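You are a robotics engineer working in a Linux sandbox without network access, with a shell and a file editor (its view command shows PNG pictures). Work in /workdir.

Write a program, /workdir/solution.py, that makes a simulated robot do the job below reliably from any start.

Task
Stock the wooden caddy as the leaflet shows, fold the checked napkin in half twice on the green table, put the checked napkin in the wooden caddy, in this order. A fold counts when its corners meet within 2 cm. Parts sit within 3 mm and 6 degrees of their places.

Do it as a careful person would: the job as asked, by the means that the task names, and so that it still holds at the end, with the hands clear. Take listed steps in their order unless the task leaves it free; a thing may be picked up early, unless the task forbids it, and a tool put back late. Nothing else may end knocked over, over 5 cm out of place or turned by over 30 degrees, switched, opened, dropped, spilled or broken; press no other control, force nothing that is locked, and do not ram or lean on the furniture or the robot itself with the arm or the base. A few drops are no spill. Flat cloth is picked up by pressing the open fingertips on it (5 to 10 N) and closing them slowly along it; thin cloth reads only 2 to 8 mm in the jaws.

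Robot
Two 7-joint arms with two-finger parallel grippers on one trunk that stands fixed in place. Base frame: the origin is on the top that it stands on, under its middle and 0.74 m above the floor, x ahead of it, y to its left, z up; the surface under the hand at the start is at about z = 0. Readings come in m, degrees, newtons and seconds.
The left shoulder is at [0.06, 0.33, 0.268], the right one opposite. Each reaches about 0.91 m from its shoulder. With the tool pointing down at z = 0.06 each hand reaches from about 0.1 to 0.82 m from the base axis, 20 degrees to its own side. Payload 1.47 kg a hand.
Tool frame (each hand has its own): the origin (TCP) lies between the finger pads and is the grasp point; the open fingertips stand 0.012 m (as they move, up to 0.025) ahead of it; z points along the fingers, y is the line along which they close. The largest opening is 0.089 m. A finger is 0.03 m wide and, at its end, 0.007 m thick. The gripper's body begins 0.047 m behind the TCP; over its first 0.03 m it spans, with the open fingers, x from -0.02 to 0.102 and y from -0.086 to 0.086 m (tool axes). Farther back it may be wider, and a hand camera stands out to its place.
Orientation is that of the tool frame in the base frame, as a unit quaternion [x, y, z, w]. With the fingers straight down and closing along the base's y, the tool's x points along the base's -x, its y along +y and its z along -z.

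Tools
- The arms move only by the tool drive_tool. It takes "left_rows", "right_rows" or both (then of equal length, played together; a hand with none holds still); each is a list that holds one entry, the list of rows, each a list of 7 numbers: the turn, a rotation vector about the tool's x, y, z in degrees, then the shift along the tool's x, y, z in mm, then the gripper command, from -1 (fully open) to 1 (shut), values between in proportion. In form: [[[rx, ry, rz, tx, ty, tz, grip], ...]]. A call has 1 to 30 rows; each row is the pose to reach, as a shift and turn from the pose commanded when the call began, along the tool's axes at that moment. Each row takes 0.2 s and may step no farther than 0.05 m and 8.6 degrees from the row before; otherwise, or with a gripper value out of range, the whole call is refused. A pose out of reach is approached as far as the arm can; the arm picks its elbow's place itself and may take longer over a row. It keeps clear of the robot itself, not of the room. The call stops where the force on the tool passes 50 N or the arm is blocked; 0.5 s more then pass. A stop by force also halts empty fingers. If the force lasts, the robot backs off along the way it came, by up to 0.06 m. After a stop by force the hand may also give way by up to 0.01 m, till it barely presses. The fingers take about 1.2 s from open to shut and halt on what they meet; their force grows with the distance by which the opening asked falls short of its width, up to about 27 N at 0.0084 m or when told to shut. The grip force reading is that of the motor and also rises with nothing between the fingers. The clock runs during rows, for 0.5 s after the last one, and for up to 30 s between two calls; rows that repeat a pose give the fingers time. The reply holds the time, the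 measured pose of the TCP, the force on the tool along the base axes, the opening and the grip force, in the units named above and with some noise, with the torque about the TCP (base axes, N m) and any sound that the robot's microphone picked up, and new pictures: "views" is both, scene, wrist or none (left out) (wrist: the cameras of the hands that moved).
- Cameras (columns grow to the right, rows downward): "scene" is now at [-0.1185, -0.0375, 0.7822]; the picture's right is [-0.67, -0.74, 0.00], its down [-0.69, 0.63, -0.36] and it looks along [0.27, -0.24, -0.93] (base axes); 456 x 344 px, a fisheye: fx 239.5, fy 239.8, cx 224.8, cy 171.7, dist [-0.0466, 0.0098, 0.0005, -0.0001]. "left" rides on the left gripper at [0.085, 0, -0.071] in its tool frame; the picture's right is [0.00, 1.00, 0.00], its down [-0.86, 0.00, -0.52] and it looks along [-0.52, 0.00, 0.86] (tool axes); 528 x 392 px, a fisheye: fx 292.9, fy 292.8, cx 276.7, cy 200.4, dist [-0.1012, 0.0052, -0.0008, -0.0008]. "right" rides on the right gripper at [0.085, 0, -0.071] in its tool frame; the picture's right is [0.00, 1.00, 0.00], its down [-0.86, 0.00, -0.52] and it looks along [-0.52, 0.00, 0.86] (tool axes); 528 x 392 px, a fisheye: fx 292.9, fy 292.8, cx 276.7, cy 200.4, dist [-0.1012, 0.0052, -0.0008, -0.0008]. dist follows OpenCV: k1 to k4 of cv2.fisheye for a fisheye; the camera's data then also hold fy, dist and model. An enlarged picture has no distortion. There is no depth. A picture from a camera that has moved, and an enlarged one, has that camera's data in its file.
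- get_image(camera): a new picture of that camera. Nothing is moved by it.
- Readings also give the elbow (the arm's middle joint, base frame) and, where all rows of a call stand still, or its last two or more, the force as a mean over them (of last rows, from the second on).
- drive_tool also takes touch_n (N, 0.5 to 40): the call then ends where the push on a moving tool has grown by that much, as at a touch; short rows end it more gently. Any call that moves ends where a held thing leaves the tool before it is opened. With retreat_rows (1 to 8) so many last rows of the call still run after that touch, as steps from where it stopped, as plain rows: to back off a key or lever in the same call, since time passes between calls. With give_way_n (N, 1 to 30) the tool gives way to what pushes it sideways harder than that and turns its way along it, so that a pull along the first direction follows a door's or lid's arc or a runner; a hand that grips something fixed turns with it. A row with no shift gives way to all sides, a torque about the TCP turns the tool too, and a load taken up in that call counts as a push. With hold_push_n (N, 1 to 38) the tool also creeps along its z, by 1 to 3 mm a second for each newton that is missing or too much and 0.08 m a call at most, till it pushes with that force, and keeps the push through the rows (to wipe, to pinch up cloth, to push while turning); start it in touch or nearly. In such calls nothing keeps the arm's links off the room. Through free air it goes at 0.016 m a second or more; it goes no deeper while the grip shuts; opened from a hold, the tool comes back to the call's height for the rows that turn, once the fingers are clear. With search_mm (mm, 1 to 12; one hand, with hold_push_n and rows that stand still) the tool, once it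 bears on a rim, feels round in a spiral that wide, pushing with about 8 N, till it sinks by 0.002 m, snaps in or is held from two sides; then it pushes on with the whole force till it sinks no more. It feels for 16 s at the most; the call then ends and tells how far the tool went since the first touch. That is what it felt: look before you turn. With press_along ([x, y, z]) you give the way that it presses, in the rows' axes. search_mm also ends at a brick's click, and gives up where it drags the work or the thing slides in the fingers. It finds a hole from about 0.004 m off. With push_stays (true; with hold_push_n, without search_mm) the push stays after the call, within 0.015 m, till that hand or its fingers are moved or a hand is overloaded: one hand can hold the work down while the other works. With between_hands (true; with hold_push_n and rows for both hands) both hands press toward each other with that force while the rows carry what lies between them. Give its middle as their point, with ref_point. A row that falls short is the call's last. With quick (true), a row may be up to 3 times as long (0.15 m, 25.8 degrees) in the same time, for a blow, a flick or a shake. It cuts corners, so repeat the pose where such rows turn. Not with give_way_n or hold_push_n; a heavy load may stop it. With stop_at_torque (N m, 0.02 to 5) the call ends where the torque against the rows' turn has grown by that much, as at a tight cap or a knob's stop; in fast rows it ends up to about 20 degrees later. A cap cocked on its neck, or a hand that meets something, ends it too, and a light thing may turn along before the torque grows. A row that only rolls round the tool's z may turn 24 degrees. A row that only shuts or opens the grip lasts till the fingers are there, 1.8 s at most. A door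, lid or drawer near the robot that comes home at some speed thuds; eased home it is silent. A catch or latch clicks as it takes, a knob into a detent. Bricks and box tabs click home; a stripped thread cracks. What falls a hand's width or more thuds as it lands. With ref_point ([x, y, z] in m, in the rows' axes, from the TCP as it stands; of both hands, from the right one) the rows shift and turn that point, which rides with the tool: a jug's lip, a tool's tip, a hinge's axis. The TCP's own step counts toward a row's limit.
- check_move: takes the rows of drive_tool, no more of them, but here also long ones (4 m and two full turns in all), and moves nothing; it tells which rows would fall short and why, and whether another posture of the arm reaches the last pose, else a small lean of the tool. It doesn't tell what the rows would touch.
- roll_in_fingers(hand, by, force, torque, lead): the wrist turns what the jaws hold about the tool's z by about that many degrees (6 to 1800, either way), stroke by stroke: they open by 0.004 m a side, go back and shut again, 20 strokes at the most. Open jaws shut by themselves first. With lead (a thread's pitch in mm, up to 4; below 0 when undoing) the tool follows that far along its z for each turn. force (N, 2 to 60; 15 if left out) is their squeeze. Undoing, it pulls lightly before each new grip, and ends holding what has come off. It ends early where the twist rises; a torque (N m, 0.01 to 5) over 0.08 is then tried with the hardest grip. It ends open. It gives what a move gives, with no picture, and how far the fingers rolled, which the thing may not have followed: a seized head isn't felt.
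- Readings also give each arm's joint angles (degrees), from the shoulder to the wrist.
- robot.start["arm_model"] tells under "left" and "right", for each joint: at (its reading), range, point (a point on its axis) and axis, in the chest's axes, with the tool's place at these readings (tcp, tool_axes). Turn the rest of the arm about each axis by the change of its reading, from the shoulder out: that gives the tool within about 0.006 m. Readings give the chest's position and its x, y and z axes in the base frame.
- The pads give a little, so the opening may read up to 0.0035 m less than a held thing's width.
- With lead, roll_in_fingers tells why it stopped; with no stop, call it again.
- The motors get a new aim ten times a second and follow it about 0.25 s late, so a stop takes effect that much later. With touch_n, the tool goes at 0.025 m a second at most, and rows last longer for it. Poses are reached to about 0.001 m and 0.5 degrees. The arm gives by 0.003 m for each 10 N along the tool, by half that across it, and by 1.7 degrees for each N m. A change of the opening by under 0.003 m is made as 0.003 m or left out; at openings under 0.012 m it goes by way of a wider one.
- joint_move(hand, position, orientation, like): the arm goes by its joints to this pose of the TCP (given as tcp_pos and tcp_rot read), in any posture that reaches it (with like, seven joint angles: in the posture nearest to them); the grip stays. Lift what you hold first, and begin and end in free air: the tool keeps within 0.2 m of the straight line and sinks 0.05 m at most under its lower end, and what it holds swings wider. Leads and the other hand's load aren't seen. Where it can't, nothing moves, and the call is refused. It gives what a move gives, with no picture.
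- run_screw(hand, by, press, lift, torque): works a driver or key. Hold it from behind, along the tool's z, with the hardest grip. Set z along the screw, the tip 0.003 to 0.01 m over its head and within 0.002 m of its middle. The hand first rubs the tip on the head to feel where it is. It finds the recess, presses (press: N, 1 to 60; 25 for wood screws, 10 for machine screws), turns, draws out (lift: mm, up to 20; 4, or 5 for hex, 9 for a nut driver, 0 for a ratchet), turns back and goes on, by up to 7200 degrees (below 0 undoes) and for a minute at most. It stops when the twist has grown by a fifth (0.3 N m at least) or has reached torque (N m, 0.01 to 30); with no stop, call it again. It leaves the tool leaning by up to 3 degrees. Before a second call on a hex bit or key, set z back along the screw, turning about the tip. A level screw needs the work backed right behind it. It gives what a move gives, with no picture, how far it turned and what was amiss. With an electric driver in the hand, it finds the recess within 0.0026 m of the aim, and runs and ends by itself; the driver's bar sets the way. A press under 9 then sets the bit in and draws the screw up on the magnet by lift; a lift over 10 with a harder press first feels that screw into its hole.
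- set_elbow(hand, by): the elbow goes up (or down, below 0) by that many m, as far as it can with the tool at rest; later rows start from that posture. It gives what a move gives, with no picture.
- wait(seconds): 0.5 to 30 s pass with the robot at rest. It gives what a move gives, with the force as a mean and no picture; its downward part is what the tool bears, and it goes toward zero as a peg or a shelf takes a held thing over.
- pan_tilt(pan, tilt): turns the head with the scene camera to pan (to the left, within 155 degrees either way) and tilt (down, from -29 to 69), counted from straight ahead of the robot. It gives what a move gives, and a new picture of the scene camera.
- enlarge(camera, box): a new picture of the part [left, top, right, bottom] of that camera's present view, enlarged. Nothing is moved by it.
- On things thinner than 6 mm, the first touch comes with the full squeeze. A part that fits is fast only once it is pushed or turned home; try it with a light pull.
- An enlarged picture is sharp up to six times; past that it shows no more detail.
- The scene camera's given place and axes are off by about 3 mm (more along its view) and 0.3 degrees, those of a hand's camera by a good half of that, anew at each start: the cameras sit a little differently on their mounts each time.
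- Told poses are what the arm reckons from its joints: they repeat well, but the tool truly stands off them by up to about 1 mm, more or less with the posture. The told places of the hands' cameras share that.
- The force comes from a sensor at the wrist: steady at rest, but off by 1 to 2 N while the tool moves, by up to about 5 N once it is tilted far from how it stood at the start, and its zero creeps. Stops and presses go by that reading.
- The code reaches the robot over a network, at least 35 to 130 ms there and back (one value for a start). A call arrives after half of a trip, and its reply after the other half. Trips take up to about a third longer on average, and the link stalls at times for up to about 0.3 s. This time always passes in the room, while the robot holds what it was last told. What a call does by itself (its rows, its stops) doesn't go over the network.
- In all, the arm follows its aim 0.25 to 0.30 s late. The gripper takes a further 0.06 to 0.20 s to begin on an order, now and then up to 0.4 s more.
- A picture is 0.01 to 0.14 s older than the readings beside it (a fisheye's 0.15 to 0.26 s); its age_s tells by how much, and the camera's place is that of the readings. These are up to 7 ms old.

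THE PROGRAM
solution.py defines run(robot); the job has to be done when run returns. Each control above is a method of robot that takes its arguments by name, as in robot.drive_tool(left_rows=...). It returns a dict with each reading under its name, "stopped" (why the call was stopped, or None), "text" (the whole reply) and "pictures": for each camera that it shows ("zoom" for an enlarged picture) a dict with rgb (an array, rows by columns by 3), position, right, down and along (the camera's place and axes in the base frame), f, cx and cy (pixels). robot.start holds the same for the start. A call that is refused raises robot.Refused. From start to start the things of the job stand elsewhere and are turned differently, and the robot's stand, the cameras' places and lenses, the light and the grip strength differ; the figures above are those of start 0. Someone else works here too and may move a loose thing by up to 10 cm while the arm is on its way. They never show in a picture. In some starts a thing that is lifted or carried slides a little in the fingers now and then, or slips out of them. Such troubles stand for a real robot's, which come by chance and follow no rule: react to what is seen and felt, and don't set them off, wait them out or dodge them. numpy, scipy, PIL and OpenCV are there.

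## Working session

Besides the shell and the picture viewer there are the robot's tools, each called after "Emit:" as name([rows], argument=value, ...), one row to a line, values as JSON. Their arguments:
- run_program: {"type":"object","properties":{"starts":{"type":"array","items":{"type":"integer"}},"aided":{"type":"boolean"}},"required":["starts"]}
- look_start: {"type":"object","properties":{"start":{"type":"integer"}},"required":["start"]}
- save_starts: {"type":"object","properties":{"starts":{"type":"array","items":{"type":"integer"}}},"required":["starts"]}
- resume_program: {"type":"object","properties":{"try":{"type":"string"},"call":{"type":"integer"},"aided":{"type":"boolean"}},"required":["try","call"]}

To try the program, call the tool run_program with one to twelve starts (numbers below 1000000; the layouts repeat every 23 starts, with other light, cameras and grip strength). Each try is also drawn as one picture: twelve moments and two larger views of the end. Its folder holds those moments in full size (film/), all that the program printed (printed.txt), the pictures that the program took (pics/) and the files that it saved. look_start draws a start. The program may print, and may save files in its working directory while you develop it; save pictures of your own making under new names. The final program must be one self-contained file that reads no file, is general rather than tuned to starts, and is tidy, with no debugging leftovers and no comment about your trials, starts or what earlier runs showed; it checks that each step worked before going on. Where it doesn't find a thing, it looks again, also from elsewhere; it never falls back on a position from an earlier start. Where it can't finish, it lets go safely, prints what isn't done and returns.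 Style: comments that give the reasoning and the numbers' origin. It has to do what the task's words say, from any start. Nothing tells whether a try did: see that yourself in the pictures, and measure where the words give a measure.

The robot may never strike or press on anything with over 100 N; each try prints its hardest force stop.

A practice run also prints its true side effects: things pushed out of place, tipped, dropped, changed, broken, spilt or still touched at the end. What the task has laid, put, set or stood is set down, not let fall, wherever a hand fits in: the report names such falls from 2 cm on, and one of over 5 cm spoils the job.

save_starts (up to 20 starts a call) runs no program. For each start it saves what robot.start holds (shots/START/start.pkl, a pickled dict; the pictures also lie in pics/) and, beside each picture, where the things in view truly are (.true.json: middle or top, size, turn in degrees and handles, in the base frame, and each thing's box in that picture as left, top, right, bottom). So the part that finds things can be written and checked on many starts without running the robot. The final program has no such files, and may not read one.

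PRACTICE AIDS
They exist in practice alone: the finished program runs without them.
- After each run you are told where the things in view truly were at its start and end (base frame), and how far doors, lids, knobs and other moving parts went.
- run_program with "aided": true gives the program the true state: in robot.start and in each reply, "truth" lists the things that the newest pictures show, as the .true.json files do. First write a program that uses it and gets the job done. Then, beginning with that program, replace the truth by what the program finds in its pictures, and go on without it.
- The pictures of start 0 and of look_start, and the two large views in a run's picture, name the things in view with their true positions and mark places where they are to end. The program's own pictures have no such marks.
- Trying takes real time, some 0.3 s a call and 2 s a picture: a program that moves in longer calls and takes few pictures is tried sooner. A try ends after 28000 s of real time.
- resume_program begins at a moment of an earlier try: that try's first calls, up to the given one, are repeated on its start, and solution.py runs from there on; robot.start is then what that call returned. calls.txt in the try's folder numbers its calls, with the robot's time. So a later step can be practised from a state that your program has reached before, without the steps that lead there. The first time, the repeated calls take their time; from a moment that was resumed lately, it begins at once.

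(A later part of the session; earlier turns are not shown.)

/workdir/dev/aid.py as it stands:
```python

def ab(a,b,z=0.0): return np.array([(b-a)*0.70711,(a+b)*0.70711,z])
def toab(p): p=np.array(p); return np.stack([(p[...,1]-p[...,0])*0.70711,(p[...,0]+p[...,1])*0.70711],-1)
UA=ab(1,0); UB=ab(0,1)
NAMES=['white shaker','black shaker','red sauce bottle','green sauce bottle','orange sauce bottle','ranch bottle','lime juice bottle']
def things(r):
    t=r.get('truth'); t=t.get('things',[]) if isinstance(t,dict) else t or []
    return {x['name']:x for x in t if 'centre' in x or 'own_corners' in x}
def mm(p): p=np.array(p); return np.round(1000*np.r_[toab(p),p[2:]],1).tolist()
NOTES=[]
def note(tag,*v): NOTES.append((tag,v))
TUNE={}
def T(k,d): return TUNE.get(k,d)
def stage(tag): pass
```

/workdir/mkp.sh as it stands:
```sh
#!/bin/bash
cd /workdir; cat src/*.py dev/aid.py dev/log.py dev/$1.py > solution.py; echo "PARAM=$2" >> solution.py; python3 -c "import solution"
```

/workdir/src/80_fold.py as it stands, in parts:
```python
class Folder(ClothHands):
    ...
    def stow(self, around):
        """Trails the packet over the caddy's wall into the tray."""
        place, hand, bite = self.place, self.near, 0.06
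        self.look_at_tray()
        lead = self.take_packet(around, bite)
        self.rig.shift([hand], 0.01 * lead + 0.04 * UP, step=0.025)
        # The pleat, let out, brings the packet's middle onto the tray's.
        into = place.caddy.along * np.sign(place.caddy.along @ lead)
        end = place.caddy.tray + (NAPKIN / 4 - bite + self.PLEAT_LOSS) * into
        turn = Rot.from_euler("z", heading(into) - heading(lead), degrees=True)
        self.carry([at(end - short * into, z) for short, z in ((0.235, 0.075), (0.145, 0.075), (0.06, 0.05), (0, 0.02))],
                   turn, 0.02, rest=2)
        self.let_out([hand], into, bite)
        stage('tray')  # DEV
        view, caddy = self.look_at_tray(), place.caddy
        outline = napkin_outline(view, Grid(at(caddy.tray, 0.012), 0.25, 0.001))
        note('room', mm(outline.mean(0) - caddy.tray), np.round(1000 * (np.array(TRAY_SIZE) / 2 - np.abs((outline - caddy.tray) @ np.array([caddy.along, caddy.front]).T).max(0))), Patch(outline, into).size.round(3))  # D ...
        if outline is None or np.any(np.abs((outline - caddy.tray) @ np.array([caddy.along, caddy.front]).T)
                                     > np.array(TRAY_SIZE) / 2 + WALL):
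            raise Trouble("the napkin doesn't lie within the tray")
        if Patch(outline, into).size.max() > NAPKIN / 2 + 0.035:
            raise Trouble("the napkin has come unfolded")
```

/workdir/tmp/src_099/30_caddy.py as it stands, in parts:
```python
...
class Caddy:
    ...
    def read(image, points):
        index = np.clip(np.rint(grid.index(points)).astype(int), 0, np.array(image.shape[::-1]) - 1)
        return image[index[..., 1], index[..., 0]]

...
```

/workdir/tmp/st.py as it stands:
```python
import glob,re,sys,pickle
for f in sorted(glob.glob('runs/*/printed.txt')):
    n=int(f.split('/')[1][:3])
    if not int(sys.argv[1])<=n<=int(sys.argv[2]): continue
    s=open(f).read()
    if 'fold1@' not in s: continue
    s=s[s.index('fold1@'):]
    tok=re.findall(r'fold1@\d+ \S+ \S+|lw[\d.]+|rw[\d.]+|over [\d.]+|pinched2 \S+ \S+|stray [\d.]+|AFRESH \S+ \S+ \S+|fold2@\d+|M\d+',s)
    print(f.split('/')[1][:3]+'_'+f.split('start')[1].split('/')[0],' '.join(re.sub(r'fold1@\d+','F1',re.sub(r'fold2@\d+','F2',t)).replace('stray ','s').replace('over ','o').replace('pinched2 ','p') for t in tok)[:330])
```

Emit:
resume_program(try="111_start120", call=359, aided=true)

```text
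start 120: the program ran to its end; ended at 539 s after 8 calls; force stops 1, the hardest at 50 N; side effects: none; picture: runs/113_start120/film.png
truly, at the start (base frame, m): white shaker middle [0.717, -0.297, 0.048], turned 135.0 degrees; black shaker middle [0.674, -0.419, 0.048], turned 135.0 degrees; red sauce bottle middle [0.552, -0.462, 0.055], turned 135.0 degrees; green sauce bottle middle [0.729, -0.364, 0.055], turned 135.0 degrees; orange sauce bottle middle [0.607, -0.407, 0.055], turned 135.0 degrees; ranch bottle middle [0.662, -0.352, 0.055], turned 135.0 degrees; lime juice bottle middle [0.619, -0.474, 0.055], turned 135.0 degrees; checked napkin middle [0.194, 0.027, 0.014], its own corners [[0.247, 0.031, 0.001], [0.231, -0.056, 0.004], [0.12, -0.092, 0.001], [0.168, 0.155, 0.001]], 35% lying open; green table top [0.214, -0.26, 0.0], turned 135.0 degrees; wooden caddy top [0.508, -0.227, 0.006], turned 135.0 degrees; wooden caddy middle [0.486, -0.249, 0.015], turned 135.0 degrees; table caddy leaflet middle [0.249, -0.62, 0.133], turned 119.0 degrees; bottle board middle [0.654, -0.4, 0.004], turned 135.0 degrees
truly, at the end (base frame, m): white shaker middle [0.479, -0.425, 0.048], turned 135.0 degrees; black shaker middle [0.45, -0.397, 0.048], turned 135.0 degrees; red sauce bottle middle [0.423, -0.37, 0.055], turned 129.0 degrees; green sauce bottle middle [0.395, -0.341, 0.055], turned 141.0 degrees; orange sauce bottle middle [0.366, -0.313, 0.055], turned 136.0 degrees; ranch bottle middle [0.338, -0.284, 0.055], turned 136.0 degrees; lime juice bottle middle [0.31, -0.256, 0.055], turned 135.0 degrees; checked napkin middle [0.365, 0.057, 0.005], its own corners [[0.376, 0.008, 0.01], [0.305, 0.158, 0.001], [0.236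, 0.051, 0.001], [0.241, 0.016, 0.001]], 33% lying open; green table top [0.214, -0.26, 0.0], turned 135.0 degrees; wooden caddy top [0.508, -0.227, 0.006], turned 135.0 degrees; wooden caddy middle [0.486, -0.249, 0.015], turned 135.0 degrees; soup bowl middle [0.368, 0.679, 0.194], turned -135.0 degrees
W(290,314) tray [-0.7, -1.5, 0.0] 0.0 P(194,230 0.79) TROUBLE the napkin has come unfolded elb-165@3 real 649
```

```bash
cd /workdir && python3 tmp/st.py 96 99
```

```text
099_104 F1 -5,-4 -8,6 lw4.1 rw3.5 o0.00 p0,-3,3 -7,4,0 lw4.3 rw3.2 o0.00 p0,0,4 -7,3,0 lw4.3 rw3.5 o0.00 p0,4,4 -6,1,0 s16.8 s12.9 s12.7 s12.3 s12.9 AFRESH the strip doesn't lw4.1 rw4.3 o0.00 p0,3,2 1,-6,0 s10.0 s9.3 s9.2 s8.6 F2 M11 rw5.9 M13 M9
099_105 F1 -4,4 -6,7 lw3.6 rw5.2 o0.00 p1,-1,3 -6,3,0 s12.6 s10.0 s8.7 F2 M12 rw4.9 M12 M8
099_106 F1 -6,3 -6,4 lw3.9 rw4.4 o0.00 p1,-4,3 -8,5,0 s8.8 s6.9 F2 M14 rw4.4 M12 M13
099_107 F1 -4,6 -7,4 lw4.0 rw4.7 o0.00 p1,1,1 -7,1,0 s14.2 s8.6 s7.4 F2 M10 rw4.5 M10 M7
099_108 F1 -6,1 -7,6 lw4.5 rw4.5 o0.00 p1,-2,4 -7,3,0 s12.3 s10.1 s9.2 s8.4 F2 M11 rw6.0 M10 M8
099_109 F1 -6,-4 -7,-1 lw4.9 rw2.7 o0.00 p0,8,14 -7,0,1 lw4.3 rw11.6 o0.16 p-11,4,20 -7,0,1 lw4.3 rw4.1 o0.00 p0,11,9 -7,-1,0 lw4.3 rw3.2 o0.00 p-0,11,9 -4,-4,0 s15.1 s13.6 s12.8 s12.6 s11.6 F2 M18 rw4.9 M19 M13
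099_110 F1 -6,4 -8,7 lw4.1 rw4.3 o0.00 p0,-1,4 -7,4,0 s11.0 s7.2 s6.9 F2 M9 rw10.1 M9 M8
099_111 F1 -5,4 -6,5 lw4.1 rw4.1 o0.00 p1,-2,4 -8,2,0 s8.2 s7.0 s7.4 F2 M13 rw4.8 M11 M9
099_112 F1 -8,6 -7,8 lw4.3 rw2.3 o0.00 p-1,-1,29 -8,9,1 lw4.3 rw12.5 o0.00 p-4,1,13 -8,7,0 lw5.2 rw3.2 o0.00 p0,7,4 -8,3,0 s15.7 s11.0 s10.1 s9.8 F2 M13 rw6.1 M13 M8
099_113 F1 -6,4 -8,5 lw3.9 rw4.3 o0.00 p1,-2,4 -6,2,0 s12.6 s10.9 s9.9 s9.9 F2 M11 rw4.7 M11 M8
099_114 F1 -7,-0 -6,4 lw4.1 rw4.3 o0.00 p1,-2,5 -7,4,1 s9.6 s7.9 s8.2 F2 M9 rw5.2 M8 M6
099_115 F1 -4,1 -6,1 lw4.1 rw4.1 o0.00 p0,-1,4 -6,1,0 s8.6 s7.1 s7.6 F2 M8 rw4.8 M8 M5
```

```bash
cd /workdir && python3 - <<'E'
p='/workdir/src/80_fold.py'; s=open(p).read()
s=s.replace("place, hand, bite = self.place, self.near, 0.06","place, hand, bite = self.place, self.near, TUNE.get('bite',0.06)")
open(p,'w').write(s)
E
./mkp.sh e4 "[{'bite':0.07,'wmin':0.002},{'bite':0.07,'asides':[0.04],'wmin':0.002}]"
```

```text
(no output)
```

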